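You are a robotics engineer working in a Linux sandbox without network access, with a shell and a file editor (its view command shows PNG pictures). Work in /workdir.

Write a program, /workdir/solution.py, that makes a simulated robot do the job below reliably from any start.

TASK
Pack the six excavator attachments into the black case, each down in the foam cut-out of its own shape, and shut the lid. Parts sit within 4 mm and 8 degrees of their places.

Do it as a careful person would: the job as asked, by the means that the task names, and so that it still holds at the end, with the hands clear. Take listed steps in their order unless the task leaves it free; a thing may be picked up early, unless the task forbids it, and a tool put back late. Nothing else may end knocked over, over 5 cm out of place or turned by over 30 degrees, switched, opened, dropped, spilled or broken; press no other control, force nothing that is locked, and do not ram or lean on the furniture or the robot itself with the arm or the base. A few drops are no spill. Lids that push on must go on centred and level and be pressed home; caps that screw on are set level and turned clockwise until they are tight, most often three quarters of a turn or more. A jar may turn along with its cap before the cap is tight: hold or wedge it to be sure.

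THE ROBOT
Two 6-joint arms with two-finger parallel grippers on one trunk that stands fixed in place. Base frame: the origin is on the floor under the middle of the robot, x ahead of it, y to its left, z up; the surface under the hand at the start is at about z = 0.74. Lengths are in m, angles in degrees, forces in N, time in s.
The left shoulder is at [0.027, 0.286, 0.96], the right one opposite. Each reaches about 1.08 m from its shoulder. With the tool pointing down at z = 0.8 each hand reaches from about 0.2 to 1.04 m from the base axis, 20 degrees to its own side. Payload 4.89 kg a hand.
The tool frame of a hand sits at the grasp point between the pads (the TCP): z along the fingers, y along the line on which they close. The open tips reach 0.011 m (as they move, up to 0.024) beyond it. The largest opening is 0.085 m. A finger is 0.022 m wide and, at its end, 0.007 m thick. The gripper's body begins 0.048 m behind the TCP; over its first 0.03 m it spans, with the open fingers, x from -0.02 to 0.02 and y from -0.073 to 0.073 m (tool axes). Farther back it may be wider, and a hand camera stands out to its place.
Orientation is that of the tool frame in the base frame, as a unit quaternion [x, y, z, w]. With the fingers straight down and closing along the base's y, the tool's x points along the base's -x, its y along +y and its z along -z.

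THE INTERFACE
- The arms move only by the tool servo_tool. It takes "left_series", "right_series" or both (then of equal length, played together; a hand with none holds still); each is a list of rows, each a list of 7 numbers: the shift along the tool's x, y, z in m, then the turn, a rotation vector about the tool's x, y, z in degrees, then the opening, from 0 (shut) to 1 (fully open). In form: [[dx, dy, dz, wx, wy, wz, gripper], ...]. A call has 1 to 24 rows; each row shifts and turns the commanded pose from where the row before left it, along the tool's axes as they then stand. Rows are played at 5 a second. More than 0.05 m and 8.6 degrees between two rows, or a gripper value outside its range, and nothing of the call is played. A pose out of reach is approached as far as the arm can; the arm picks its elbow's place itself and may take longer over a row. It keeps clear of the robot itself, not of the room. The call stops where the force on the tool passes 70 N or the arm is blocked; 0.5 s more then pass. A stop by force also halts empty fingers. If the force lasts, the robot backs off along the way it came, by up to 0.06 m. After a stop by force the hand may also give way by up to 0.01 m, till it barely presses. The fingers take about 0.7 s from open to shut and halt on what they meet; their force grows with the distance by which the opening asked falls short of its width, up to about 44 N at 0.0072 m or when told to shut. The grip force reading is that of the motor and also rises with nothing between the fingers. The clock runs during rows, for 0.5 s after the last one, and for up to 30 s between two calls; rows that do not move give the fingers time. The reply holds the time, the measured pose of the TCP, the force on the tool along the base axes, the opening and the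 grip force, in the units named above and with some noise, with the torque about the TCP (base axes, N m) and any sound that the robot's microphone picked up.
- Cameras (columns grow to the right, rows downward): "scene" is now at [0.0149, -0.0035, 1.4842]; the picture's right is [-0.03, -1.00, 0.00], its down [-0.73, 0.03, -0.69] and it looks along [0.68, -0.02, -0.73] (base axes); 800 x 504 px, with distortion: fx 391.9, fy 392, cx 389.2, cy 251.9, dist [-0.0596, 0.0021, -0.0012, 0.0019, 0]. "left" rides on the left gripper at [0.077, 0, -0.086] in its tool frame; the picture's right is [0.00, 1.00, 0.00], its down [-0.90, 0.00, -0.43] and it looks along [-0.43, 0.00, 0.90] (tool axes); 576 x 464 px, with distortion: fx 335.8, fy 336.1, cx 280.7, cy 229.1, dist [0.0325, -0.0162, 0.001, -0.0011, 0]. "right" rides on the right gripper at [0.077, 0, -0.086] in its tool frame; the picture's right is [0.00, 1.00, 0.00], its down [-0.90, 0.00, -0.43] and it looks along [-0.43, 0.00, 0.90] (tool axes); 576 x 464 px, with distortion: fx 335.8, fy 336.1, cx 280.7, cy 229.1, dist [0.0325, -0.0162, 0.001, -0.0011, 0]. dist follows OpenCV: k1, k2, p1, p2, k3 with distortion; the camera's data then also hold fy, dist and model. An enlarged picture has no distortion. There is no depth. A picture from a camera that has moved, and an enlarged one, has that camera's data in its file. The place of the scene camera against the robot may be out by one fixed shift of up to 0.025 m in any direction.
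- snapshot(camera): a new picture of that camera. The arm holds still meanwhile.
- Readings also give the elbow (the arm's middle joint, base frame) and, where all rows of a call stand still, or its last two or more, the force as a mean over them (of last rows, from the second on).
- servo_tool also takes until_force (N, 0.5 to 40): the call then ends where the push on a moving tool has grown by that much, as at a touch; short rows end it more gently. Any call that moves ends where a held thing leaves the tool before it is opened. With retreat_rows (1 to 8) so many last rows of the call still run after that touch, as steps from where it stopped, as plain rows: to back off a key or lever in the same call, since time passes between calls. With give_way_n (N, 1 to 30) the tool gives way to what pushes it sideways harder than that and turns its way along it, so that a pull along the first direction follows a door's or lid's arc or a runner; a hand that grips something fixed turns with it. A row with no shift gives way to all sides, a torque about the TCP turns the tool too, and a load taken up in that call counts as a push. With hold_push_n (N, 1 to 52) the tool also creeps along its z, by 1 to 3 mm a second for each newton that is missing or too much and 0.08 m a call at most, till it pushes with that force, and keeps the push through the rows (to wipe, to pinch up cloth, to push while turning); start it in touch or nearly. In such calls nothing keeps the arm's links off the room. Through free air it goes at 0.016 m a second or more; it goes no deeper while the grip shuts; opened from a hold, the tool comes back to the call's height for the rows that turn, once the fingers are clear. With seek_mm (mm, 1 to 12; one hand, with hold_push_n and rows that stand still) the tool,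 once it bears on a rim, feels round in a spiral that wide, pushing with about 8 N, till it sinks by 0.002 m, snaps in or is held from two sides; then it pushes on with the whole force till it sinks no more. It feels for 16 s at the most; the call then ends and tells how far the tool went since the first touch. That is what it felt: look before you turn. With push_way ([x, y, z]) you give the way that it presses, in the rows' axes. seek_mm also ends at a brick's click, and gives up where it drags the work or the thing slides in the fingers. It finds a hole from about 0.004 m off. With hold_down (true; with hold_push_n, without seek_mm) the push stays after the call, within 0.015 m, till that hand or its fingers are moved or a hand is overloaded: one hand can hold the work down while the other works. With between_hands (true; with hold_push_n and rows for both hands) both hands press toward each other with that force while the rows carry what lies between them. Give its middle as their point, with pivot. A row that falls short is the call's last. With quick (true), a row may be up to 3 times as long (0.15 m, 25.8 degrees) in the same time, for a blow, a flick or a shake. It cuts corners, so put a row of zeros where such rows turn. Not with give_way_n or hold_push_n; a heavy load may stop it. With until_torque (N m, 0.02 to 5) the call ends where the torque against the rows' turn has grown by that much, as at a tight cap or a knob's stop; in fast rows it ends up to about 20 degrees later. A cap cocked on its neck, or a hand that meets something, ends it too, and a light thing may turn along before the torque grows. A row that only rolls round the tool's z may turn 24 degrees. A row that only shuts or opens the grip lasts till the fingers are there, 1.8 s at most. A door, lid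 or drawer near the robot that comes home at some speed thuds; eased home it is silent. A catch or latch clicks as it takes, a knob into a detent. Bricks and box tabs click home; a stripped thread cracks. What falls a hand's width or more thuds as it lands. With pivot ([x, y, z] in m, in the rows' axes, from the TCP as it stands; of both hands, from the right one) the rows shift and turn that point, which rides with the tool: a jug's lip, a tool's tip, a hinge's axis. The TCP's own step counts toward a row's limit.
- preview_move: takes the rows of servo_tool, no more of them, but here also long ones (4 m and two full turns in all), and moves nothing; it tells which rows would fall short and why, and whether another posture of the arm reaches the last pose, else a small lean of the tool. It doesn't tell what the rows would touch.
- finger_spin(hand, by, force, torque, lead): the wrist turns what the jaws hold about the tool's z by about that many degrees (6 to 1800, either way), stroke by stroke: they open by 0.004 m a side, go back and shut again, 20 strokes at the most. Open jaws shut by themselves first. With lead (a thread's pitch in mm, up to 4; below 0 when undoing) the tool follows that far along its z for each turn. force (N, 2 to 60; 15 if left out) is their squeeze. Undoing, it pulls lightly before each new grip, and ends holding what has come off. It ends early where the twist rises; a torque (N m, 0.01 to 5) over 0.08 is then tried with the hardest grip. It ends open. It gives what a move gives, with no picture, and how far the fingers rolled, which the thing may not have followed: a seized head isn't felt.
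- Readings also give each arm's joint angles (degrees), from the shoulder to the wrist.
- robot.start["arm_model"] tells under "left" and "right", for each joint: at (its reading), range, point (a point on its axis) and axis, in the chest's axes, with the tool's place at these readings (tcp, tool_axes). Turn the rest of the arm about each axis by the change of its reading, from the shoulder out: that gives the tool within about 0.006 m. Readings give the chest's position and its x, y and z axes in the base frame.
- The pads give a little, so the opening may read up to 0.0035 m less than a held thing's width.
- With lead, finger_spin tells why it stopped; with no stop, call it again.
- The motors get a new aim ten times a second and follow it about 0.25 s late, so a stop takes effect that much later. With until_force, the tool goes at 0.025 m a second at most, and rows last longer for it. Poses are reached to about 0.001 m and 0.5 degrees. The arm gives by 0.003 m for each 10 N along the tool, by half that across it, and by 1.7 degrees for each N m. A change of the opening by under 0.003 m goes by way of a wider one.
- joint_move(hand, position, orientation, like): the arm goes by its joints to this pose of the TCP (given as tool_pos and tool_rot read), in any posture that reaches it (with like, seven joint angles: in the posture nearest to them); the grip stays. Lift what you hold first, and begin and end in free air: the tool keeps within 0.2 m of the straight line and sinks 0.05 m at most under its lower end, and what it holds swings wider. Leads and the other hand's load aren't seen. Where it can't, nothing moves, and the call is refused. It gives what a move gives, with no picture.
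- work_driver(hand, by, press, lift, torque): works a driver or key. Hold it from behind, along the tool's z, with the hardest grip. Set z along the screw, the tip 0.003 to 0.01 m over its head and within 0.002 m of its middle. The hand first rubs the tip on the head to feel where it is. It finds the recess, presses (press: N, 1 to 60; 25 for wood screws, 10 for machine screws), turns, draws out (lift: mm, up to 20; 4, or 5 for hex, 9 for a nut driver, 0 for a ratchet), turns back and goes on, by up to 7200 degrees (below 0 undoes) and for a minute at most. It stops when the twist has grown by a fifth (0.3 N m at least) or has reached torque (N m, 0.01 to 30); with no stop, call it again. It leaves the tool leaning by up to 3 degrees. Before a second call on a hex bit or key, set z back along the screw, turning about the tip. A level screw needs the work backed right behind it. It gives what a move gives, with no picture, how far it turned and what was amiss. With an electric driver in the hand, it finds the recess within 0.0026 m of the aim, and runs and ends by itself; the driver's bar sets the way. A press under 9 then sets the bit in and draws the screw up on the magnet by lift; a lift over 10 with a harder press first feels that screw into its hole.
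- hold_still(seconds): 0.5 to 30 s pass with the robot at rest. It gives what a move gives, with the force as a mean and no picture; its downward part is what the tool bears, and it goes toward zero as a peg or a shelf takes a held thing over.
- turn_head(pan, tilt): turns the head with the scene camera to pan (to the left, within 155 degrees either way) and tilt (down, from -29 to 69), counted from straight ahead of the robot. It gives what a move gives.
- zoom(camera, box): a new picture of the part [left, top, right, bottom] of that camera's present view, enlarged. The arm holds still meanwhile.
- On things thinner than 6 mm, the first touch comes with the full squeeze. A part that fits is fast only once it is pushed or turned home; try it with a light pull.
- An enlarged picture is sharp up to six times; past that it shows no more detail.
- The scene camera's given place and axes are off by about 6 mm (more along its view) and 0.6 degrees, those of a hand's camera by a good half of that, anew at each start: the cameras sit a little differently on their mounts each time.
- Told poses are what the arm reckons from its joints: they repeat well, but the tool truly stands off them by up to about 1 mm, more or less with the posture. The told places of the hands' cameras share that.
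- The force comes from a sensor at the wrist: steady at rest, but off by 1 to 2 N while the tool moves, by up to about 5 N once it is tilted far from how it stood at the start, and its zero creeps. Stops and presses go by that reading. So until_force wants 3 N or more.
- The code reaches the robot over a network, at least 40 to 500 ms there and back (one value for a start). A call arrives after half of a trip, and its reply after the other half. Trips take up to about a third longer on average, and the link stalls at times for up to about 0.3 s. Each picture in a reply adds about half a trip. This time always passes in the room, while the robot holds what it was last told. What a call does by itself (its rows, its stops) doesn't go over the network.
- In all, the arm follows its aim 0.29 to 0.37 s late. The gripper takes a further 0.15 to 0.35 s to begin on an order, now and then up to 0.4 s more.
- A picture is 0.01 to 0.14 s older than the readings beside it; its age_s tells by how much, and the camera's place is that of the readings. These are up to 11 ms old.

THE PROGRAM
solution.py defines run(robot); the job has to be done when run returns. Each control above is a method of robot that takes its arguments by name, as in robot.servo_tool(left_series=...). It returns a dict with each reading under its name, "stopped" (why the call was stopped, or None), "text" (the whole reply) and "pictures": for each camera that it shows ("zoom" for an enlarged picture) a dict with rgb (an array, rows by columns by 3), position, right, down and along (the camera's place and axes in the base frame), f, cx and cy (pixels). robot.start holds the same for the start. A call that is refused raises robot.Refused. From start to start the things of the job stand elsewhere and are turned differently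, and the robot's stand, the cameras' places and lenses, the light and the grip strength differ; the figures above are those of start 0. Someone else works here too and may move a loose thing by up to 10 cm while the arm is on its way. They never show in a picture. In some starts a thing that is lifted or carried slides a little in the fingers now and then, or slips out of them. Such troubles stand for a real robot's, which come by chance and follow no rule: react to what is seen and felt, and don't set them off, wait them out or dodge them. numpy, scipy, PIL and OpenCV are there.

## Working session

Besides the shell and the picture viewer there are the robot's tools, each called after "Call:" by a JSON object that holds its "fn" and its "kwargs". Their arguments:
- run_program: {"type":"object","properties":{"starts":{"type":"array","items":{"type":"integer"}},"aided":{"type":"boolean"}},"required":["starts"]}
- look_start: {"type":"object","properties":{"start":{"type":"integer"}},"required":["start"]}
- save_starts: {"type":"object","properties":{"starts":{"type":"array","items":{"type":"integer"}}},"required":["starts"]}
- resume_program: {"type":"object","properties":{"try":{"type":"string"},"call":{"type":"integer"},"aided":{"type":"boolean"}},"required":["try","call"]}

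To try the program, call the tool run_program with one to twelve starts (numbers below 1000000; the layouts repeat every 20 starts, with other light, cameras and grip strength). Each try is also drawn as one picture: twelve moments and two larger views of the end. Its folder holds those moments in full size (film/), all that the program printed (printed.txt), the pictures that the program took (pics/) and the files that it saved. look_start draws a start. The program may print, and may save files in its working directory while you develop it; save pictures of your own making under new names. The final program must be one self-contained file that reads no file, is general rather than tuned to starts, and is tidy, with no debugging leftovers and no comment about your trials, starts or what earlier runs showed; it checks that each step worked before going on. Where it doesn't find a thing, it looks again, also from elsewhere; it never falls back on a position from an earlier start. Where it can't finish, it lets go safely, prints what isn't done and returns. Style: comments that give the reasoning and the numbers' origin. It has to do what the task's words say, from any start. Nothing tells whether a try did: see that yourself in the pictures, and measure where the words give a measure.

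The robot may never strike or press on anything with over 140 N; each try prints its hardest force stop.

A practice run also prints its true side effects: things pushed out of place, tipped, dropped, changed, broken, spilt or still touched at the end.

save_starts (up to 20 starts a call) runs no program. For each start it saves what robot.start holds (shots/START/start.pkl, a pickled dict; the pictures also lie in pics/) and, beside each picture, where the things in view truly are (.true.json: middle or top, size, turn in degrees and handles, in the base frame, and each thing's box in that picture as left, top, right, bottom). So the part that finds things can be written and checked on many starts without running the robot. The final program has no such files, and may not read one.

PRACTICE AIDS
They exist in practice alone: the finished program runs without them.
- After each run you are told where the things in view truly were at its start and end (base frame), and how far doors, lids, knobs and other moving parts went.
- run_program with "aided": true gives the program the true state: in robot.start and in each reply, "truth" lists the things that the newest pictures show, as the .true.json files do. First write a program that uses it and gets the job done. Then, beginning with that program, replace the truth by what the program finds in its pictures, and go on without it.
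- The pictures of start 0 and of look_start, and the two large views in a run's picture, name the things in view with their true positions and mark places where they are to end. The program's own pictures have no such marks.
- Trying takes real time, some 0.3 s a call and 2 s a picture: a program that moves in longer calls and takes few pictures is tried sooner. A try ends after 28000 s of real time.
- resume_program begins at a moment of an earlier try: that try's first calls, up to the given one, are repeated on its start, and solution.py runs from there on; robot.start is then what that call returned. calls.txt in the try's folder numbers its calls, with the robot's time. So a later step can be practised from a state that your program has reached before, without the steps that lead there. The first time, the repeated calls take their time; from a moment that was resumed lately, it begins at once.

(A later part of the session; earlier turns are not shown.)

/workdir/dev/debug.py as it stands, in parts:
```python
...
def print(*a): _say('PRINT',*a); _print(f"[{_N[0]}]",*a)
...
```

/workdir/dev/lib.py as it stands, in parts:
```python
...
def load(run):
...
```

Call:
{"fn": "run_program", "kwargs": {"starts": [301,316,302,307,319,300]}}

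```text
start 301: the program ran to its end; ended at 503 s after 183 calls; force stops 0; side effects: none; picture: runs/027_start301/film.png
truly, at the start (base frame, m): attachment case middle [0.825, -0.111, 0.756], turned 72.0 degrees; breaker attachment middle [0.844, 0.172, 0.756], turned -138.0 degrees; trench bucket middle [0.795, -0.383, 0.757], turned 121.0 degrees; ripper attachment middle [0.633, -0.405, 0.756], turned 12.0 degrees; plate compactor middle [0.916, -0.471, 0.763], turned -34.0 degrees; lifting magnet middle [0.615, 0.055, 0.762], turned -145.0 degrees; quick coupler middle [0.688, 0.158, 0.756], turned 82.0 degrees; attachment case lid middle [0.677, -0.065, 0.874], turned to 100.0 degrees (shut 0.0, open 100.0)
truly, at the end (base frame, m): attachment case middle [0.825, -0.111, 0.756], turned 72.0 degrees; breaker attachment middle [0.758, -0.152, 0.768], turned 73.0 degrees; lifting magnet middle [0.89, -0.089, 0.774], turned -131.0 degrees; quick coupler middle [0.905, -0.016, 0.768], turned 163.0 degrees; relief valve middle [0.62, 0.556, 0.767], turned -90.0 degrees; pressure gauge middle [0.62, 0.602, 0.766], turned -90.0 degrees; blue elbow middle [0.615, 0.514, 0.766], turned -90.0 degrees; red elbow middle [0.615, 0.646, 0.766], turned -90.0 degrees; fitting block middle [0.62, 0.58, 0.751], turned -90.0 degrees
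truly, parts that move: attachment case lid turns from 0 (shut) to 100 (open) degrees: 100 at the start, -0 to 100 on the way, -0 at the end; way bar (green end pushed in: it drives in; red: o slides from -5 (shut) to 5 (open) mm: 5 at the start, 5 to 5 on the way, 5 at the end
Setback: no hand has room to take the breaker to its place
Setback: no hand has room to take the breaker to its place
All six parts are packed and the lid is shut.

start 316: the program ran to its end; ended at 423 s after 156 calls; force stops 0; side effects: none; picture: runs/027_start316/film.png
truly, at the start (base frame, m): attachment case middle [0.698, -0.05, 0.756], turned -90.0 degrees; breaker attachment middle [0.933, 0.125, 0.756], turned 37.0 degrees; trench bucket middle [0.825, -0.274, 0.757], turned -98.0 degrees; ripper attachment middle [0.617, -0.311, 0.756], turned -83.0 degrees; plate compactor middle [0.677, -0.424, 0.763], turned 52.0 degrees; lifting magnet middle [0.756, 0.168, 0.762], turned 46.0 degrees; quick coupler middle [0.654, 0.424, 0.756], turned -135.0 degrees; attachment case lid middle [0.854, -0.05, 0.874], turned to 100.0 degrees (shut 0.0, open 100.0)
truly, at the end (base frame, m): attachment case middle [0.698, -0.05, 0.756], turned -90.0 degrees; breaker attachment middle [0.75, 0.011, 0.768], turned -90.0 degrees; trench bucket middle [0.747, -0.13, 0.769], turned -90.0 degrees; ripper attachment middle [0.659, 0.044, 0.768], turned 0.0 degrees; lifting magnet middle [0.643, -0.09, 0.774], turned 22.0 degrees; quick coupler middle [0.651, -0.164, 0.768], turned 0.0 degrees; blue elbow middle [0.615, 0.564, 0.766], turned -90.0 degrees; relief valve middle [0.62, 0.606, 0.767], turned -90.0 degrees; pressure gauge middle [0.62, 0.652, 0.766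], turned -90.0 degrees; red elbow middle [0.615, 0.696, 0.766], turned -90.0 degrees; fitting block middle [0.62, 0.63, 0.751], turned -90.0 degrees
truly, parts that move: attachment case lid turns from 0 (shut) to 100 (open) degrees: 100 at the start, -0 to 100 on the way, -0 at the end; way bar (green end pushed in: it drives in; red: o slides from -5 (shut) to 5 (open) mm: 5 at the start, 5 to 5 on the way, 5 at the end
Setback: the compactor was not found as it was last seen
All six parts are packed and the lid is shut.

start 302: the program ran to its end; ended at 512 s after 186 calls; force stops 0; side effects: none; picture: runs/027_start302/film.png
truly, at the start (base frame, m): attachment case middle [0.761, -0.056, 0.756], turned 171.0 degrees; breaker attachment middle [0.594, 0.173, 0.756], turned -63.0 degrees; trench bucket middle [0.766, -0.291, 0.757], turned -126.0 degrees; ripper attachment middle [0.552, -0.269, 0.756], turned -163.0 degrees; plate compactor middle [0.638, -0.402, 0.763], turned 35.0 degrees; lifting magnet middle [0.532, 0.331, 0.762], turned 0.0 degrees; quick coupler middle [0.716, 0.197, 0.756], turned 134.0 degrees; attachment case lid middle [0.737, -0.21, 0.874], turned to 100.0 degrees (shut 0.0, open 100.0)
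truly, at the end (base frame, m): attachment case middle [0.761, -0.056, 0.756], turned 171.0 degrees; breaker attachment middle [0.812, -0.117, 0.768], turned 171.0 degrees; lifting magnet middle [0.731, 0.004, 0.774], turned -12.0 degrees; quick coupler middle [0.656, 0.008, 0.768], turned -99.0 degrees; blue elbow middle [0.565, 0.564, 0.766], turned -90.0 degrees; relief valve middle [0.57, 0.606, 0.767], turned -90.0 degrees; pressure gauge middle [0.57, 0.652, 0.766], turned -90.0 degrees; electric cross screwdriver middle [0.759, 0.648, 0.899], turned -90.0 degrees; red elbow middle [0.565, 0.696, 0.766], turned -90.0 degrees; fitting block middle [0.57, 0.63, 0.751], turned -90.0 degrees; cross screwdriver middle [0.76, 0.564, 0.841], turned -90.0 degrees
truly, parts that move: attachment case lid turns from 0 (shut) to 100 (open) degrees: 100 at the start, -0 to 100 on the way, -0 at the end; way bar (green end pushed in: it drives in; red: o slides from -5 (shut) to 5 (open) mm: 5 at the start, 5 to 5 on the way, 5 at the end; electric cross screwdriver shaft turns from 0 (shut) to 360 (open) degrees: 0 at the start, 0 to 0 on the way, 0 at the end
All six parts are packed and the lid is shut.

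start 307: the program ran to its end; ended at 635 s after 226 calls; force stops 0; side effects: none; picture: runs/027_start307/film.png
truly, at the start (base frame, m): attachment case middle [0.729, -0.063, 0.756], turned -175.0 degrees; breaker attachment middle [0.742, 0.222, 0.756], turned -107.0 degrees; trench bucket middle [0.732, -0.279, 0.757], turned 174.0 degrees; ripper attachment middle [0.557, -0.262, 0.756], turned -92.0 degrees; plate compactor middle [0.615, -0.431, 0.763], turned 70.0 degrees; lifting magnet middle [0.571, 0.172, 0.762], turned 94.0 degrees; quick coupler middle [0.559, 0.347, 0.756], turned -162.0 degrees; attachment case lid middle [0.741, -0.218, 0.874], turned to 100.0 degrees (shut 0.0, open 100.0)
truly, at the end (base frame, m): attachment case middle [0.729, -0.063, 0.756], turned -175.0 degrees; breaker attachment middle [0.794, -0.11, 0.768], turned -175.0 degrees; ripper attachment middle [0.821, -0.015, 0.768], turned -86.0 degrees; lifting magnet middle [0.686, -0.011, 0.774], turned 97.0 degrees; quick coupler middle [0.612, -0.025, 0.768], turned -85.0 degrees; blue elbow middle [0.565, 0.564, 0.766], turned -90.0 degrees; relief valve middle [0.57, 0.606, 0.767], turned -90.0 degrees; pressure gauge middle [0.57, 0.652, 0.766], turned -90.0 degrees; electric cross screwdriver middle [0.759, 0.648, 0.899], turned -90.0 degrees; red elbow middle [0.565, 0.696, 0.766], turned -90.0 degrees; fitting block middle [0.57, 0.63, 0.751], turned -90.0 degrees; cross screwdriver middle [0.76, 0.564, 0.841], turned -90.0 degrees
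truly, parts that move: attachment case lid turns from 0 (shut) to 100 (open) degrees: 100 at the start, -0 to 100 on the way, -0 at the end; way bar (green end pushed in: it drives in; red: o slides from -5 (shut) to 5 (open) mm: 5 at the start, 5 to 5 on the way, 5 at the end; electric cross screwdriver shaft turns from 0 (shut) to 360 (open) degrees: 0 at the start, 0 to 0 on the way, 0 at the end
Setback: the breaker slipped out
Setback: the left hand was stopped on its way
Setback: the magnet slipped out
All six parts are packed and the lid is shut.

start 319: the program ran to its end; ended at 447 s after 156 calls; force stops 0; side effects: none; picture: runs/027_start319/film.png
truly, at the start (base frame, m): attachment case middle [0.639, 0.0, 0.756], turned 16.0 degrees; breaker attachment middle [0.579, 0.236, 0.756], turned -38.0 degrees; trench bucket middle [0.66, -0.251, 0.757], turned 85.0 degrees; ripper attachment middle [0.478, -0.266, 0.756], turned 154.0 degrees; plate compactor middle [0.514, -0.366, 0.763], turned 103.0 degrees; lifting magnet middle [0.451, 0.218, 0.762], turned -167.0 degrees; quick coupler middle [0.454, 0.309, 0.756], turned -162.0 degrees; attachment case lid middle [0.597, 0.15, 0.874], turned to 100.0 degrees (shut 0.0, open 100.0)
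truly, at the end (base frame, m): attachment case middle [0.639, 0.0, 0.756], turned 16.0 degrees; breaker attachment middle [0.567, 0.033, 0.768], turned 16.0 degrees; trench bucket middle [0.704, 0.069, 0.769], turned 15.0 degrees; lifting magnet middle [0.692, -0.042, 0.774], turned -149.0 degrees; quick coupler middle [0.76, -0.015, 0.768], turned 106.0 degrees; electric cross screwdriver middle [0.659, 0.698, 0.899], turned -90.0 degrees; cross screwdriver middle [0.66, 0.614, 0.841], turned -90.0 degrees; blue elbow middle [0.465, 0.614, 0.766], turned -90.0 degrees; relief valve middle [0.47, 0.656, 0.767], turned -90.0 degrees; way bar (green end pushed in: it drives in; red: o middle [0.654, 0.698, 0.848], slid to 0.005 (shut -0.005, open 0.005); pressure gauge middle [0.47, 0.702, 0.766], turned -90.0 degrees; fitting block middle [0.47, 0.68, 0.751], turned -90.0 degrees; red elbow middle [0.465, 0.746, 0.766], turned -90.0 degrees; bracket screw middle [0.55, 0.69, 0.76], turned -90.0 degrees; bracket screw middle [0.55, 0.73, 0.76], turned -90.0 degrees
truly, parts that move: attachment case lid turns from 0 (shut) to 100 (open) degrees: 100 at the start, -0 to 100 on the way, -0 at the end; way bar (green end pushed in: it drives in; red: o slides from -5 (shut) to 5 (open) mm: 5 at the start, 5 to 5 on the way, 5 at the end; electric cross screwdriver shaft turns from 0 (shut) to 360 (open) degrees: 0 at the start, 0 to 0 on the way, 0 at the end
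Setback: the coupler was not found as it was last seen
All six parts are packed and the lid is shut.

start 300: the program ran to its end; ended at 443 s after 164 calls; force stops 0; side effects: none; picture: runs/027_start300/film.png
truly, at the start (base frame, m): attachment case middle [0.805, -0.057, 0.756], turned 0.0 degrees; breaker attachment middle [0.778, 0.246, 0.756], turned 75.0 degrees; trench bucket middle [0.8, -0.25, 0.757], turned 126.0 degrees; ripper attachment middle [0.56, -0.097, 0.756], turned 175.0 degrees; plate compactor middle [0.654, -0.376, 0.763], turned 134.0 degrees; lifting magnet middle [0.679, 0.134, 0.762], turned 49.0 degrees; quick coupler middle [0.562, 0.281, 0.756], turned 0.0 degrees; attachment case lid middle [0.805, 0.098, 0.874], turned to 100.0 degrees (shut 0.0, open 100.0)
truly, at the end (base frame, m): attachment case middle [0.805, -0.057, 0.756], turned 0.0 degrees; breaker attachment middle [0.745, -0.005, 0.768], turned 0.0 degrees; trench bucket middle [0.886, -0.009, 0.769], turned -1.0 degrees; ripper attachment middle [0.71, -0.097, 0.768], turned 90.0 degrees; lifting magnet middle [0.845, -0.113, 0.774], turned 73.0 degrees; quick coupler middle [0.919, -0.104, 0.768], turned 90.0 degrees; blue elbow middle [0.565, 0.614, 0.766], turned -90.0 degrees; relief valve middle [0.57, 0.656, 0.767], turned -90.0 degrees; pressure gauge middle [0.57, 0.702, 0.766], turned -90.0 degrees; electric cross screwdriver middle [0.759, 0.698, 0.899], turned -90.0 degrees; fitting block middle [0.57, 0.68, 0.751], turned -90.0 degrees; red elbow middle [0.565, 0.746, 0.766], turned -90.0 degrees; cross screwdriver middle [0.76, 0.614, 0.841], turned -90.0 degrees
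truly, parts that move: attachment case lid turns from 0 (shut) to 100 (open) degrees: 100 at the start, -0 to 100 on the way, -0 at the end
All six parts are packed and the lid is shut.
```

```bash
cd /workdir && ls runs/027_start307 runs/027_start307/film; ls runs/027_start307/pics | head -5; head -c 1500 runs/027_start307/calls.txt; echo; grep -n -i "stop\|leant\|short\|reach" runs/027_start307/calls.txt | cut -c1-400 | head -20; cat runs/027_start307/printed.txt
```

```text
runs/027_start307:
calls.txt
film
film.png
pics
printed.txt
solution.py

runs/027_start307/film:
00_0s.png
01_26s.png
02_54s.png
03_94s.png
04_122s.png
05_155s.png
06_204s.png
07_258s.png
08_328s.png
09_412s.png
10_512s.png
11_635s.png
000_left.json
000_left.png
000_right.json
000_right.png
000_scene.json
1 1.6 s servo_tool
2 3.2 s servo_tool
3 3.5 s zoom
4 7.7 s servo_tool
5 8.0 s zoom
6 13.4 s servo_tool
7 13.8 s zoom
8 18.2 s servo_tool
9 20.8 s servo_tool
10 21.1 s zoom
11 26.2 s servo_tool
12 26.5 s zoom
13 31.6 s servo_tool
14 32.0 s zoom
15 38.5 s servo_tool
16 42.7 s servo_tool
17 43.0 s zoom
18 47.9 s servo_tool
19 48.2 s zoom
20 54.3 s servo_tool
21 54.6 s zoom
22 69.2 s servo_tool
23 71.6 s servo_tool
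24 74.5 s servo_tool
25 74.9 s zoom
26 77.4 s servo_tool
27 80.8 s servo_tool
28 81.1 s zoom
29 83.4 s servo_tool
30 94.1 s servo_tool
31 99.9 s servo_tool
32 104.2 s servo_tool
33 104.5 s zoom
34 106.3 s servo_tool
35 106.6 s zoom
36 108.2 s servo_tool
37 112.3 s servo_tool
38 114.5 s servo_tool
39 116.2 s servo_tool
40 116.5 s zoom
41 122.0 s servo_tool
42 124.3 s servo_tool
43 128.7 s servo_tool
44 129.0 s zoom
45 131.4 s servo_tool
46 134.7 s servo_tool
47 135.0 s zoom
48 137.4 s servo_tool
49 144.8 s servo_tool
50 147.7 s servo_tool
51 149.2 s servo_tool
52 155.1 s servo_tool
53 156.4 s servo_tool
54 156.8 s zoom
55 157.9 s zoom
56 161.4 s servo_tool
57 167.2 s servo_tool
58 168.9 s servo_tool
59 169.2 s zoom
60 171.2 s servo_tool
61 174.6 s servo_tool
62 174.9 s zoom
63 177.2 s servo_tool
64 185.7 s servo_tool
65 190.6 s servo_tool
66 190.9 s zoom
67 192.8 s servo_tool
68 193.1 s zoom
69 194.7 s servo_tool
70 196.8 s servo_tool
71 198.1 s servo_tool
72 198.4 s zoom
73 200.0 s servo_tool
74 204.1 s servo_tool
75 206.2 s servo_tool
76 208.0 s servo_tool
77 208.3 s 
Setback: the breaker slipped out
Setback: the left hand was stopped on its way
Setback: the magnet slipped out
All six parts are packed and the lid is shut.
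```

View /workdir/runs/027_start307/film.png

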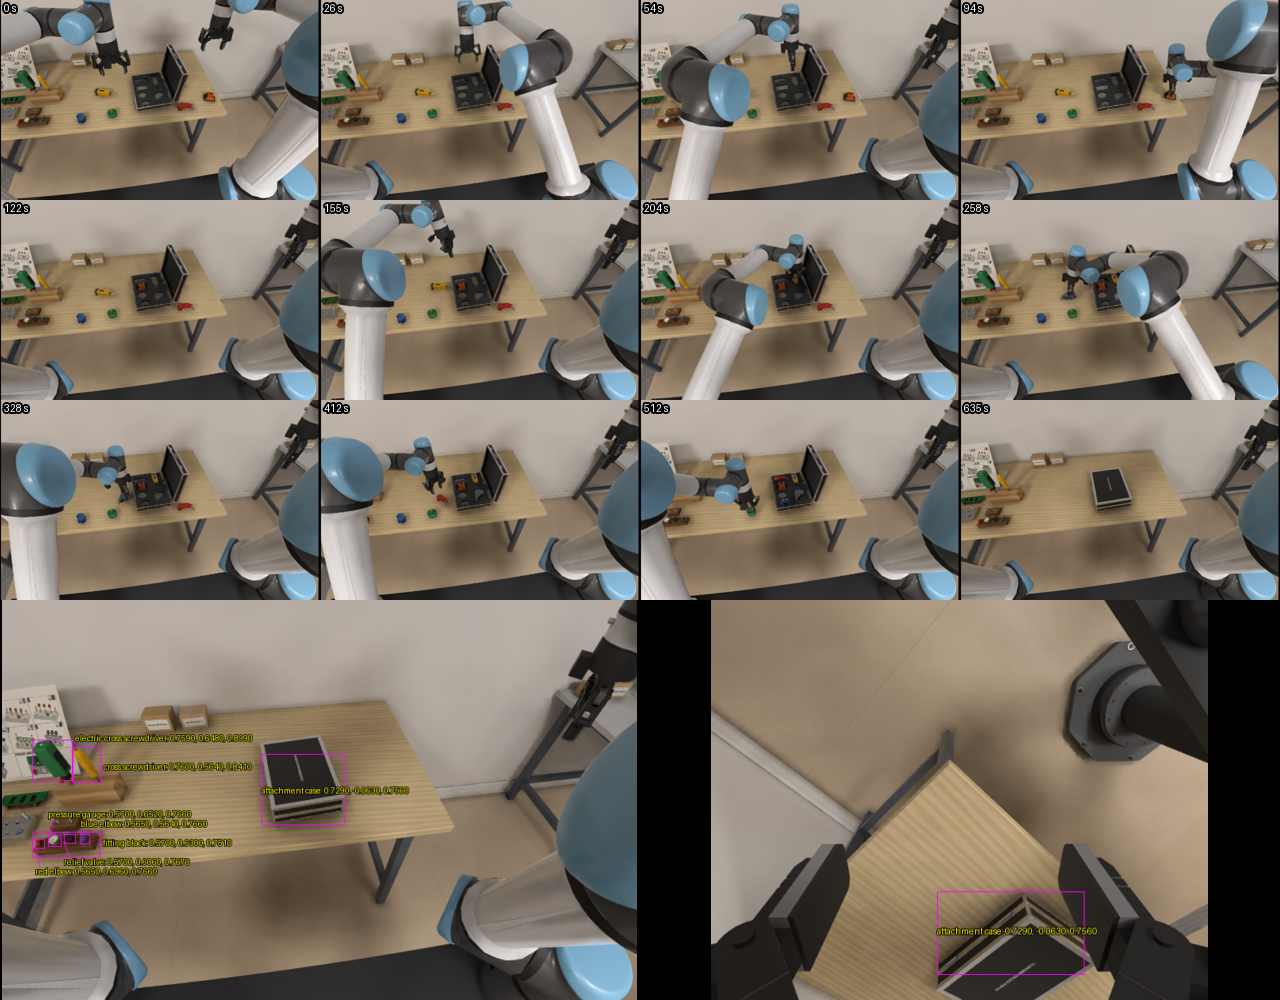

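```bash
cd /workdir && awk 'NR>=77{printf "%s:%s%s ", $1,$2,substr($4,1,1)}' runs/027_start307/calls.txt; echo; ls runs/027_start307/pics | grep json | tr '\n' ' '; python3 - <<'EOF'
import json,glob
for f in sorted(glob.glob('/workdir/runs/027_start307/pics/*.json')):
    d=json.load(open(f)); print(f[-14:-5], d.get('camera',''), [round(x,2) for x in d['position']], end=' | ')
EOF
```

```text
77:208.3z 78:216.8s 79:219.0s 80:222.8s 81:223.1z 82:228.9s 83:232.2s 84:232.5z 85:235.1s 86:244.5s 87:250.3s 88:256.0s 89:258.2s 90:262.3s 91:264.5s 92:267.1s 93:272.7s 94:274.8s 95:278.4s 96:278.7z 97:280.6s 98:284.0s 99:284.3z 100:286.9s 101:292.0s 102:294.7s 103:297.2s 104:299.7s 105:304.4s 106:304.7z 107:306.2z 108:310.3s 109:313.2s 110:313.6z 111:315.8s 112:319.2s 113:319.5z 114:322.0s 115:328.4s 116:332.2s 117:332.5z 118:337.1s 119:337.4z 120:339.1s 121:343.4s 122:345.6s 123:347.4s 124:347.7z 125:356.3s 126:358.4s 127:361.6s 128:361.9z 129:367.2s 130:370.5s 131:370.9z 132:373.2s 133:383.8s 134:389.7s 135:391.9s 136:395.9s 137:397.9s 138:400.5s 139:406.0s 140:407.8s 141:411.5s 142:411.9z 143:413.7s 144:417.1s 145:417.4z 146:419.8s 147:426.7s 148:431.7s 149:432.0z 150:433.9s 151:434.2z 152:435.9s 153:438.0s 154:439.4s 155:439.7z 156:441.4s 157:445.1s 158:447.5s 159:449.2s 160:449.6z 161:452.6s 162:458.4s 163:459.5s 164:459.8z 165:461.8s 166:465.1s 167:465.4z 168:468.0s 169:473.9s 170:479.7s 171:480.0z 172:481.9s 173:482.2z 174:483.9s 175:487.9s 176:490.1s 177:491.8s 178:492.1z 179:495.8s 180:498.0s 181:498.3z 182:501.0s 183:504.4s 184:504.7z 185:507.2s 186:511.9s 187:514.4s 188:516.0s 189:520.2s 190:520.5z 191:526.3s 192:526.6z 193:528.7z 194:534.1s 195:536.1s 196:540.6s 197:541.0z 198:543.7s 199:547.1s 200:547.4z 201:549.9s 202:555.1s 203:558.2s 204:558.6z 205:560.4s 206:560.7z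 207:562.4s 208:566.5s 209:568.6s 210:570.4s 211:570.7z 212:575.7s 213:576.0z 214:584.9s 215:591.0s 216:593.9s 217:603.8s 218:611.5s 219:617.3s 220:618.4s 221:620.6s 222:622.1s 223:628.2s 224:629.6s 225:629.9z 226:634.7s 
000_left.json 000_right.json 000_scene.json 003_zoom.json 006_zoom.json 009_zoom.json 013_zoom.json 016_zoom.json 019_zoom.json 023_zoom.json 026_zoom.json 029_zoom.json 035_zoom.json 039_zoom.json 046_zoom.json 049_zoom.json 055_zoom.json 061_zoom.json 064_zoom.json 074_zoom.json 075_zoom.json 080_zoom.json 083_zoom.json 089_zoom.json 091_zoom.json 095_zoom.json 101_zoom.json 106_zoom.json 110_zoom.json 125_zoom.json 128_zoom.json 136_zoom.json 137_zoom.json 141_zoom.json 144_zoom.json 149_zoom.json 151_zoom.json 157_zoom.json 161_zoom.json 165_zoom.json 178_zoom.json 181_zoom.json 185_zoom.json 188_zoom.json 192_zoom.json 197_zoom.json 202_zoom.json 205_zoom.json 209_zoom.json 211_zoom.json 217_zoom.json 220_zoom.json 223_zoom.json 230_zoom.json 232_zoom.json 233_zoom.json 238_zoom.json 241_zoom.json 245_zoom.json 247_zoom.json 253_zoom.json 255_zoom.json 268_zoom.json /000_left  [0.47, 0.1, 1.15] | 000_right  [0.55, -0.36, 1.18] | 000_scene  [0.01, -0.01, 1.48] | /003_zoom  [0.01, -0.01, 1.48] | /006_zoom  [0.66, 0.42, 1.24] | /009_zoom  [0.66, -0.42, 1.24] | /013_zoom  [0.77, -0.15, 1.04] | /016_zoom  [0.71, -0.07, 1.06] | /019_zoom  [0.77, 0.02, 1.05] | /023_zoom  [0.83, -0.01, 1.11] | /026_zoom  [0.63, -0.01, 1.11] | /029_zoom  [0.73, -0.16, 1.04] | /035_zoom  [0.6, -0.48, 0.94] | /039_zoom  [0.59, -0.49, 0.88] | /046_zoom  [0.76, -0.08, 0.93] | /049_zoom  [0.76, -0.07, 0.92] | /055_zoom  [0.76, -0.07, 0.94] | /061_zoom  [0.71, 0.14, 0.91] | /064_zoom  [0.72, 0.15, 0.86] | /074_zoom  [0.83, 0.11, 1.07] | /075_zoom  [0.01, -0.01, 1.48] | /080_zoom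  [0.78, 0.03, 0.92] | /083_zoom  [0.78, 0.04, 0.86] | /089_zoom  [0.71, -0.12, 0.9] | /091_zoom  [0.71, -0.12, 0.89] | /095_zoom  [0.71, -0.12, 0.89] | /101_zoom  [0.71, -0.12, 0.92] | /106_zoom  [0.82, -0.37, 0.89] | /110_zoom  [0.81, -0.36, 0.84] | /125_zoom  [0.64, 0.23, 0.92] | /128_zoom  [0.63, 0.23, 0.87] | /136_zoom  [0.83, 0.11, 1.07] | /137_zoom  [0.01, -0.01, 1.48] | /141_zoom  [0.65, 0.17, 0.92] | /144_zoom  [0.65, 0.17, 0.87] | /149_zoom  [0.61, -0.06, 0.91] | /151_zoom  [0.61, -0.06, 0.9] | /157_zoom  [0.61, -0.06, 0.92] | /161_zoom  [0.56, -0.41, 0.88] | /165_zoom  [0.56, -0.38, 0.84] | /178_zoom  [0.64, 0.09, 0.93] | /181_zoom  [0.64, 0.08, 0.87] | /185_zoom  [0.83, -0.05, 0.92] | /188_zoom  [0.83, -0.05, 0.9] | /192_zoom  [0.83, -0.06, 0.9] | /197_zoom  [0.83, -0.06, 0.92] | /202_zoom  [0.56, 0.42, 0.92] | /205_zoom  [0.56, 0.42, 0.87] | /209_zoom  [0.54, -0.0, 0.91] | /211_zoom  [0.54, -0.01, 0.9] | /217_zoom  [0.54, -0.01, 0.92] | /220_zoom  [0.49, 0.17, 0.93] | /223_zoom  [0.49, 0.18, 0.88] | /230_zoom  [0.83, 0.11, 1.07] | /232_zoom  [0.53, -0.06, 1.07] | /233_zoom  [0.01, -0.01, 1.48] | /238_zoom  [0.56, 0.11, 0.94] | /241_zoom  [0.56, 0.1, 0.89] | /245_zoom  [0.63, -0.05, 0.93] | /247_zoom  [0.63, -0.05, 0.92] | /253_zoom  [0.63, -0.05, 0.94] | /255_zoom  [0.9, -0.17, 1.07] | /268_zoom  [0.81, -0.11, 1.04] | 
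```

```bash
cd /workdir && ls && cmp solution.py tmp/solution_good2.py && echo same && ls runs | tail -12 && ls runs/027_start307 && ls runs/027_start307/pics | tail -20 && cat runs/027_start307/printed.txt
```

```text
__pycache__
dev
pics
runs
shots
solution.py
src
src_v1
src_v2
src_v3
src_v4
src_v5
src_v6
src_v7
start0
tmp
same
024_start7
025_start0
025_start3
026_start1
026_start4
026_start5
027_start300
027_start301
027_start302
027_start307
027_start316
027_start319
calls.txt
film
film.png
pics
printed.txt
solution.py
230_zoom.json
230_zoom.png
232_zoom.json
232_zoom.png
233_zoom.json
233_zoom.png
238_zoom.json
238_zoom.png
241_zoom.json
241_zoom.png
245_zoom.json
245_zoom.png
247_zoom.json
247_zoom.png
253_zoom.json
253_zoom.png
255_zoom.json
255_zoom.png
268_zoom.json
268_zoom.png
Setback: the breaker slipped out
Setback: the left hand was stopped on its way
Setback: the magnet slipped out
All six parts are packed and the lid is shut.
```

```bash
cd /workdir && sed -n 1,330p solution.py
```

```text
"""Packs six excavator attachments into their foam cut-outs and shuts the case.

The cameras give no depth, and a part has only 1.5 mm of room in its cut-out. So the case and the parts are
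known by their shapes, and are located by laying the edges of those shapes on the edges in the pictures.

1. Both hands look at the case from several sides. That gives its pose and corrects the cameras' told places.
2. For each part, the hand and the grip are chosen that have room at both ends. The part is found anew from
   just above, gripped, carried low round the open lid, measured against the foam, lowered by feel and looked
   at. If no grip suits both ends, it is set down on the way and taken anew. One that slips out is looked for,
   and is stood up again if it has toppled.
3. When pictures show all six down in the foam, one hand guides the lid down between its open fingers, and a
   last picture shows whether it is shut.

A step that does not work raises Setback, and the job goes on from what the cameras then show.
Poses are 4 x 4 matrices in the base frame. Lengths are in m and angles in degrees, unless it says otherwise.
"""
import itertools
from collections import Counter, defaultdict, namedtuple
from contextlib import suppress
from functools import lru_cache, partial

import cv2
import numpy as np
from numpy.lib.stride_tricks import sliding_window_view
from scipy.optimize import least_squares
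from scipy.sparse import csr_matrix
from scipy.sparse.csgraph import dijkstra
from scipy.spatial import ConvexHull, cKDTree
from scipy.spatial.transform import Rotation

MM = 0.001
HANDS = ("left", "right")
TABLE_Z = 0.74  # from the job's description; the case's measured foot refines it


# ------------------------------------------------------------------ frames

def frame(R=None, p=(0, 0, 0)):
    T = np.eye(4)
    T[:3, 3] = p
    if R is not None:
        T[:3, :3] = R
    return T


def shift(x=0.0, y=0.0, z=0.0):
    return frame(p=(x, y, z))


def turn(axis, degrees):
    return frame(Rotation.from_euler(axis, degrees, degrees=True).as_matrix())


def flat(x, y, z, yaw):
    """A level frame, turned about the upright."""
    return shift(x, y, z) @ turn("z", yaw)


def twist(v):
    """The frame for six small numbers: a shift in m and a rotation vector in rad."""
    return frame(Rotation.from_rotvec(v[3:]).as_matrix(), v[:3])


def untwist(T):
    return np.r_[T[:3, 3], Rotation.from_matrix(T[:3, :3]).as_rotvec()]


def inv(T):
    return frame(T[:3, :3].T, -T[:3, :3].T @ T[:3, 3])


def carry(T, points):
    """Points given in the frame T, in the frame that T is given in."""
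    return np.asarray(points) @ T[:3, :3].T + T[:3, 3]


def unit(v):
    return v / np.maximum(np.linalg.norm(v, axis=-1, keepdims=True), 1e-12)


def yaw_of(T):
    return np.degrees(np.arctan2(T[1, 0], T[0, 0]))


def tilt_of(T):
    return np.degrees(np.arccos(np.clip(T[2, 2], -1, 1)))


def level(T, z):
    return flat(*T[:2, 3], z, yaw_of(T))


def wrap(degrees):
    return (degrees + 180) % 360 - 180


def nearest(place, places):
    return min((np.linalg.norm(place - other) for other in places), default=np.inf)


def beyond(hull, points):
    """How far points lie outside a convex hull on the table; below 0 inside."""
    return (points[..., :2] @ hull.equations[:, :2].T + hull.equations[:, 2]).max(-1)


def sides(count):
    """Turns that take count directions, spread evenly over the sphere by the golden angle, to the z axis."""
    polar = np.degrees(np.arccos(1 - (2 * np.arange(count) + 1) / count))
    return np.array([turn("y", angle) @ turn("z", 137.508 * k) for k, angle in enumerate(polar)])


def apart(A, B):
    """Distance (m) and angle (degrees) between two frames."""
    cosine = (np.trace(A[:3, :3].T @ B[:3, :3]) - 1) / 2
    return np.linalg.norm(A[:3, 3] - B[:3, 3]), np.degrees(np.arccos(np.clip(cosine, -1, 1)))


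# ------------------------------------------------------------------ shapes
# All sizes of things are in mm. They were measured by fitting these outlines
# to enlarged hand-camera pictures taken from many sides; good to about 0.3 mm.

def ring(x, y, r, n=12, start=0.0):
    a = np.radians(start + np.arange(n) * 360 / n)
    return np.c_[x + r * np.cos(a), y + r * np.sin(a)]


def rect(x0, x1, y0, y1):
    return [(x0, y0), (x1, y0), (x1, y1), (x0, y1)]


def rounded(x0, x1, y0, y1, r=3.5):
    centres = [(x1 - r, y1 - r), (x0 + r, y1 - r), (x0 + r, y0 + r), (x1 - r, y0 + r)]
    return np.vstack([ring(x, y, r, 8, 90 * k)[:3] for k, (x, y) in enumerate(centres)])


def anticlockwise(outline):
    p = np.array(outline, float)
    q = np.roll(p, -1, 0)
    return p if (p[:, 0] * q[:, 1] - p[:, 1] * q[:, 0]).sum() > 0 else p[::-1]


def within(outline, points):
    """Which points lie inside an outline: a ray from them crosses it an odd number of times."""
    a, b = outline, np.roll(outline, -1, 0)
    x, y = points[:, :1], points[:, 1:2]
    cross = a[:, 0] + (b[:, 0] - a[:, 0]) * (y - a[:, 1]) / (b[:, 1] - a[:, 1] + 1e-12)
    return (((a[:, 1] > y) != (b[:, 1] > y)) & (x < cross)).sum(1) % 2 == 1


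def along_edges(A, B, step):
    """Points every step along the edges A-B: their edge numbers, places and directions."""
    counts = np.maximum(1, np.round(np.linalg.norm(B - A, axis=1) / step).astype(int))
    edge = np.repeat(np.arange(len(A)), counts)
    t = np.concatenate([(np.arange(n) + 0.5) / n for n in counts])
    return edge, A[edge] + (B - A)[edge] * t[:, None], unit(B - A)[edge]


class Prism:
    """A convex outline drawn out along an axis. Painted ones bear the part's own colour."""

    def __init__(self, axis, lo, hi, outline, painted=True):
        p = anticlockwise(outline)
        n = len(p)
        d = np.roll(p, -1, 0) - p
        order = {"z": [0, 1, 2], "y": [0, 2, 1], "x": [2, 0, 1]}[axis]
        heights = np.repeat(sorted((lo, hi)), n)
        self.painted = painted
        self.corners = np.c_[np.r_[p, p], heights][:, order] * MM
        walls = unit(np.c_[d[:, 1], -d[:, 0], np.zeros(n)])
        self.normals = np.r_[walls, [[0, 0, -1], [0, 0, 1]]][:, order]
        self.offsets = (self.normals @ self.corners.T).max(1)
        i, j = np.arange(n), (np.arange(n) + 1) % n
        # Each edge: its two corners and the two faces that meet in it.
        self.edges = np.r_[np.c_[i, j, i, 0 * i + n], np.c_[i + n, j + n, i, 0 * i + n + 1], np.c_[j, j + n, i, j]]

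    def crossing(self, points, eye, grow=0.0):
        """Where the lines from points (0) to eye (1) leave it; 0 for those that miss it."""
        room = self.offsets + grow - points @ self.normals.T
        rate = (eye - points) @ self.normals.T
        t = room / np.where(np.abs(rate) < 1e-12, 1e-12, rate)
        enter, leave = np.where(rate < -1e-12, t, 0).max(1), np.where(rate >= -1e-12, t, 1).min(1)
        return np.where(enter < leave, leave, 0)


class Shape:
    """A thing made of prisms, with points along its edges for fitting it to pictures.
    contrast is that of a plain edge on it, in the square root of the brightness."""

    def __init__(self, prisms, step=1.2 * MM, contrast=0.035):
        self.prisms, self.contrast = prisms, contrast
        self.corners = np.vstack([p.corners for p in prisms])
        self.middle = (self.corners.min(0) + self.corners.max(0)) / 2
        self.radius = np.linalg.norm(self.corners - self.middle, axis=1).max()
        A, B = (np.vstack([p.corners[p.edges[:, k]] for p in prisms]) for k in (0, 1))
        edge, self.points, self.ways = along_edges(A, B, step)
        self.faces = [np.vstack([p.normals[p.edges[:, k]] for p in prisms])[edge] for k in (2, 3)]
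        self.sharp = (self.faces[0] * self.faces[1]).sum(1) < 0.75  # facets of round things make no edge

    def hides(self, points, eye, grow):
        """Which points it hides from eye if it is grown by so much all round."""
        return np.any([prism.crossing(points, eye, grow) for prism in self.prisms], 0)

    def centre(self):
        """The centre of its volume, which stands in for that of its weight."""
        grid = self.middle + np.array(list(itertools.product(np.arange(-self.radius, self.radius, 2.5 * MM), repeat=3)))
        return grid[np.any([(grid @ p.normals.T < p.offsets).all(1) for p in self.prisms], 0)].mean(0)

    def patches(self, eye):
        """Points 5 mm apart on a screen through its middle that faces eye: those where eye sees paint,
        those where it sees bare metal, and those up to 10 mm outside the outline."""
        across = np.linalg.svd([eye - self.middle])[2][1:]
        steps = np.arange(-self.radius - 0.012, self.radius + 0.012, 0.005)
        screen = self.middle + np.array(list(itertools.product(steps, steps))) @ across
        crossings = np.array([prism.crossing(2 * screen - eye, eye) for prism in self.prisms])
        hit, painted = crossings.any(0), np.array([prism.painted for prism in self.prisms])[crossings.argmax(0)]
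        near = cv2.dilate(hit.reshape(len(steps), -1).astype(np.uint8), np.ones((5, 5))).ravel() > 0
        return screen[hit & painted], screen[hit & ~painted], screen[near & ~hit]

    def edges(self, eye):
        """The edges seen from eye: points, directions, weights, and the sign of their contrast (0: any)."""
        a, b = (((eye - self.points) * face).sum(1) > 0 for face in self.faces)
        i = np.flatnonzero((a != b) | (a & b & self.sharp))
        i = i[~self.hides(self.points[i], eye, -0.3 * MM)]
        # Outlines show more surely than creases between two faces of one colour.
        return self.points[i], self.ways[i], np.where((a != b)[i], 1.0, 0.5), np.zeros(len(i))


def mirrored(half):
    return half + [(-x, z) for x, z in half[::-1]]


def bracket(middle, inner, outer, cheek, pins, painted=True):
    """Two cheeks, one over the other, with steel pins through them."""
    return ([Prism("z", middle + s * inner, middle + s * outer, cheek, painted) for s in (1, -1)]
            + [Prism("z", middle - outer - 1, middle + outer + 1, ring(x, y, 3.05), False) for x, y in pins])


# A part's frame: origin on the table under its middle as it lies flat, x along its length.
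BREAKER = Shape(
    bracket(16, 10.2, 13.7, rounded(-70.1, -56.9, -18.7, 18.7), [(-64.3, 11), (-64.3, -11)], False)
    + [Prism("z", 0.3, 31.7, rect(-56.9, -52.3, -21.9, 21.9), False),
       Prism("z", 1, 31, [(-52.3, 16.8), (9.4, 16.8), (29.6, 9.6), (29.6, -9.6), (9.4, -16.8), (-52.3, -16.8)]),
       Prism("x", 29.6, 35.7, ring(0, 16, 6.9), False),
       Prism("x", 35.7, 61.7, ring(0, 16, 4.1), False),
       Prism("y", -1, 1, [(61.7, 12), (70, 15), (70, 17), (61.7, 20)], False),
       Prism("z", 30, 32, rect(-38.4, -6.3, -6.1, 6.1), False)]
    + [Prism("z", 30, 32.8, ring(x, y, 2.1, 6), False) for x in (-44.3, -22.4, 1.6) for y in (12, -12)])

RIPPER = Shape(
    bracket(16.2, 12.1, 15.7, rounded(-47, -34, -12.9, 22.7), [(-41.1, 15.9), (-41.1, -6.1)])
    + [Prism("z", 0.4, 32, rect(-34, -28.3, -14.9, 24.6)),
       Prism("z", 4.9, 27.5, [(-28.3, -7.1), (9.7, 3), (14.1, 21.8), (-28.3, 22.8)]),
       Prism("z", 4.9, 27.5, [(9.7, 3), (28.1, -4.1), (39.6, 7.7), (14.1, 21.8)]),
       Prism("z", 0.6, 31.8, [(-28.3, -3.3), (7.9, 6.5), (9.7, 17.9), (-28.3, 18.9)]),
       Prism("z", 9.4, 23, [(28.1, -4.1), (43.7, -24.9), (46.5, -23.2), (39.6, 7.7)], False)])

BUCKET = Shape(
    bracket(17, 8, 11.8, rounded(-36.5, -5.1, 19.1, 28.8, 3), [(-30.8, 24), (-10.8, 24)])
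    + [Prism("z", 0.2, 33.8, [(-43.9, 0.1), (-39.9, -18.5), (-23.2, -29.2), (31.1, -29.2), (23.4, -16.4),
                              (-8.9, 19.1), (-33.6, 19.1)])]
    + [Prism("z", z - 3.4, z + 3.4, [(25.9, -29.3), (45, -28.7), (45, -27.7), (25.9, -23.2)])
       for z in (4.5, 17, 29.5)], contrast=0.02)  # dark grey hardly stands out from foam or shadow

COUPLER = Shape(
    bracket(15.8, 10.7, 15.3,
            [(-25.9, -10), (19.7, -10), (23, -9), (25, -6.6), (28.2, 1.7), (28.7, 5.4), (27.4, 8.4), (19, 17.5),
             (15.8, 20), (12.2, 20.9), (-14.1, 20.9), (-17.5, 19.9), (-19.5, 17), (-28.6, -6.5), (-28.5, -9)],
            [(-11.1, 14), (10.9, 14)])
    + [Prism("z", 3.6, 28, [(-25.9, -10), (-23.9, -20.8), (-11.2, -20.8), (-15.1, -10)]),
       Prism("z", 3.6, 28, [(6.9, -10), (9, -20.8), (21.6, -20.8), (17.8, -10)]),
       Prism("z", 5.1, 26.5, rect(-19.5, 18.3, -6.6, 7.6), False)])

COMPACTOR = Shape(
    [Prism("y", -22.9, 22.9, mirrored([(29.9, 0.3), (36.8, 5.3), (36.1, 7.2)]), False),
     Prism("z", 31.4, 34.2, rect(-19.9, 19.9, -21.8, 21.8))]
    + [prism for s in (1, -1) for prism in (
        Prism("y", s * 18.9, s * 21.8, mirrored([(27.5, 9.1), (19.9, 34.2)])),
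        Prism("y", s * 9.1, s * 12.8, rounded(-16.8, 16.8, 34.2, 46.1)),
        Prism("y", -13.8, 13.8, ring(s * 11, 40.3, 3.05), False))])

MAGNET = Shape([Prism("z", 2.6, 21.7, ring(0, 0, 27, 32)), Prism("z", 0, 2.6, ring(0, 0, 26.5, 32), False),
                Prism("z", 21, 36.8, ring(0, 0, 11.05, 20)), Prism("z", 36, 43, ring(0, 0, 4.05), False)])

# The case's frame: origin on the table under its middle, x along the hinge, y towards the hinge.
FLOOR, FOAM, RIM = 12.2, 27.9, 32.0  # heights of the cut-outs' floor, the foam's top and the rim
RIM_OUTSIDE, RIM_INSIDE = (150.5, 105.5), (143.4, 98.5)  # half lengths
CUT_OUTS = {name: anticlockwise(outline) * MM for name, outline in {
    "breaker": [(-131.5, 35.3), (-127.9, 31.9), (-118.7, 31.9), (-118.7, 28.6), (-110.5, 28.6), (-110.5, 33.6),
                (-49.8, 33.6), (-28.5, 41), (-28.5, 43.6), (-22.5, 43.6), (-22.5, 46.6), (11.5, 46.6),
                (11.5, 57.5), (-22.5, 57.5), (-22.5, 60.5), (-28.5, 60.5), (-28.5, 63.1), (-49.8, 70.5),
                (-110.5, 70.5), (-110.5, 75.5), (-118.7, 75.5), (-118.7, 72.2), (-127.9, 72.2), (-131.5, 68.8)],
    "bucket": [(33.9, 49), (38.7, 29), (56.2, 18.3), (126.5, 18.9), (126.5, 22.4), (108.6, 26.7), (103.9, 34.3),
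               (74.3, 66.8), (76.2, 69.4), (76.3, 76.1), (72.9, 79.5), (45.3, 79.5), (41.9, 76.6), (41.8, 69.8),
               (43.8, 67.1)],
    "ripper": [(-119.2, -84), (-115.8, -87.4), (-83.9, -87.4), (-80.8, -84), (-80.8, -74.6), (-78.6, -74.6),
               (-78.6, -65.5), (-86.9, -65.5), (-96.5, -29.1), (-89.9, -12), (-68.1, 4.7), (-71.5, 9.7),
               (-104, 2.3), (-118.5, -24.6), (-119.5, -65.5), (-121.5, -65.5), (-121.5, -74.6), (-119.2, -74.6)],
    "compactor": rect(-51.5, -2.5, -83.5, -6.5),
    "magnet": ring(40, -55, 29.05, 16, 11.25),
    "coupler": [(91.6, -61.4), (93.7, -66.8), (120, -77), (124.4, -76.9), (124.9, -74.4), (136.5, -72.1),
                (136.5, -56.2), (125.6, -59.4), (125.6, -41.3), (136.5, -39.1), (136.5, -23.1), (125.6, -26.8),
                (123.7, -21.4), (110.6, -16.4), (105.4, -17.5), (93.7, -28.4), (91.6, -33.4)]}.items()}

# The lid's frame: origin on the hinge; at 0 degrees its axes are the case's.
HINGE = shift(0, 108 * MM, RIM * MM)
LID_OPEN = 100.0  # it rests on its stop
LID_FRONT, LID_THICK = -213.5, 37.5
LIP = (-25, 25, -225, LID_FRONT, 8, 12)  # the finger lip in the middle of the lid's front


def box(x0, x1, y0, y1, z0, z1):
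    return Prism("z", z0, z1, rect(x0, x1, y0, y1))


LID = Shape([box(-150.5, 150.5, LID_FRONT, -2.5, 0, LID_THICK), box(*LIP)], 3 * MM)
# It is a shallow tray, and the fingers' knuckles may reach into it: top, four walls, lip and latches.
LID_BOXES = [box(-150.5, 150.5, LID_FRONT, -2.5, 24, LID_THICK), box(*LIP),
             box(-150.5, 150.5, LID_FRONT, -206, 0, 24), box(-150.5, 150.5, -10, -2.5, 0, 24),
             box(-150.5, -143, LID_FRONT, -2.5, 0, 24), box(143, 150.5, LID_FRONT, -2.5, 0, 24),
             box(-104, -78, -216.5, LID_FRONT, 0, 17), box(78, 104, -216.5, LID_FRONT, 0, 17)]
BASE_BOXES = [box(-150.5, 150.5, -105.5, 105.5, 0, FOAM),
              box(-150.5, 150.5, -108.5, -98.5, 0, RIM), box(-150.5, 150.5, 98.5, 111, 0, RIM),
              box(-150.5, -143.4, -105.5, 105.5, 0, RIM), box(143.4, 150.5, -105.5, 105.5, 0, RIM)]
BASE = Shape(BASE_BOXES, 1.0)


def lid_frame(case, degrees=LID_OPEN):
    return case @ HINGE @ turn("x", -degrees)
```

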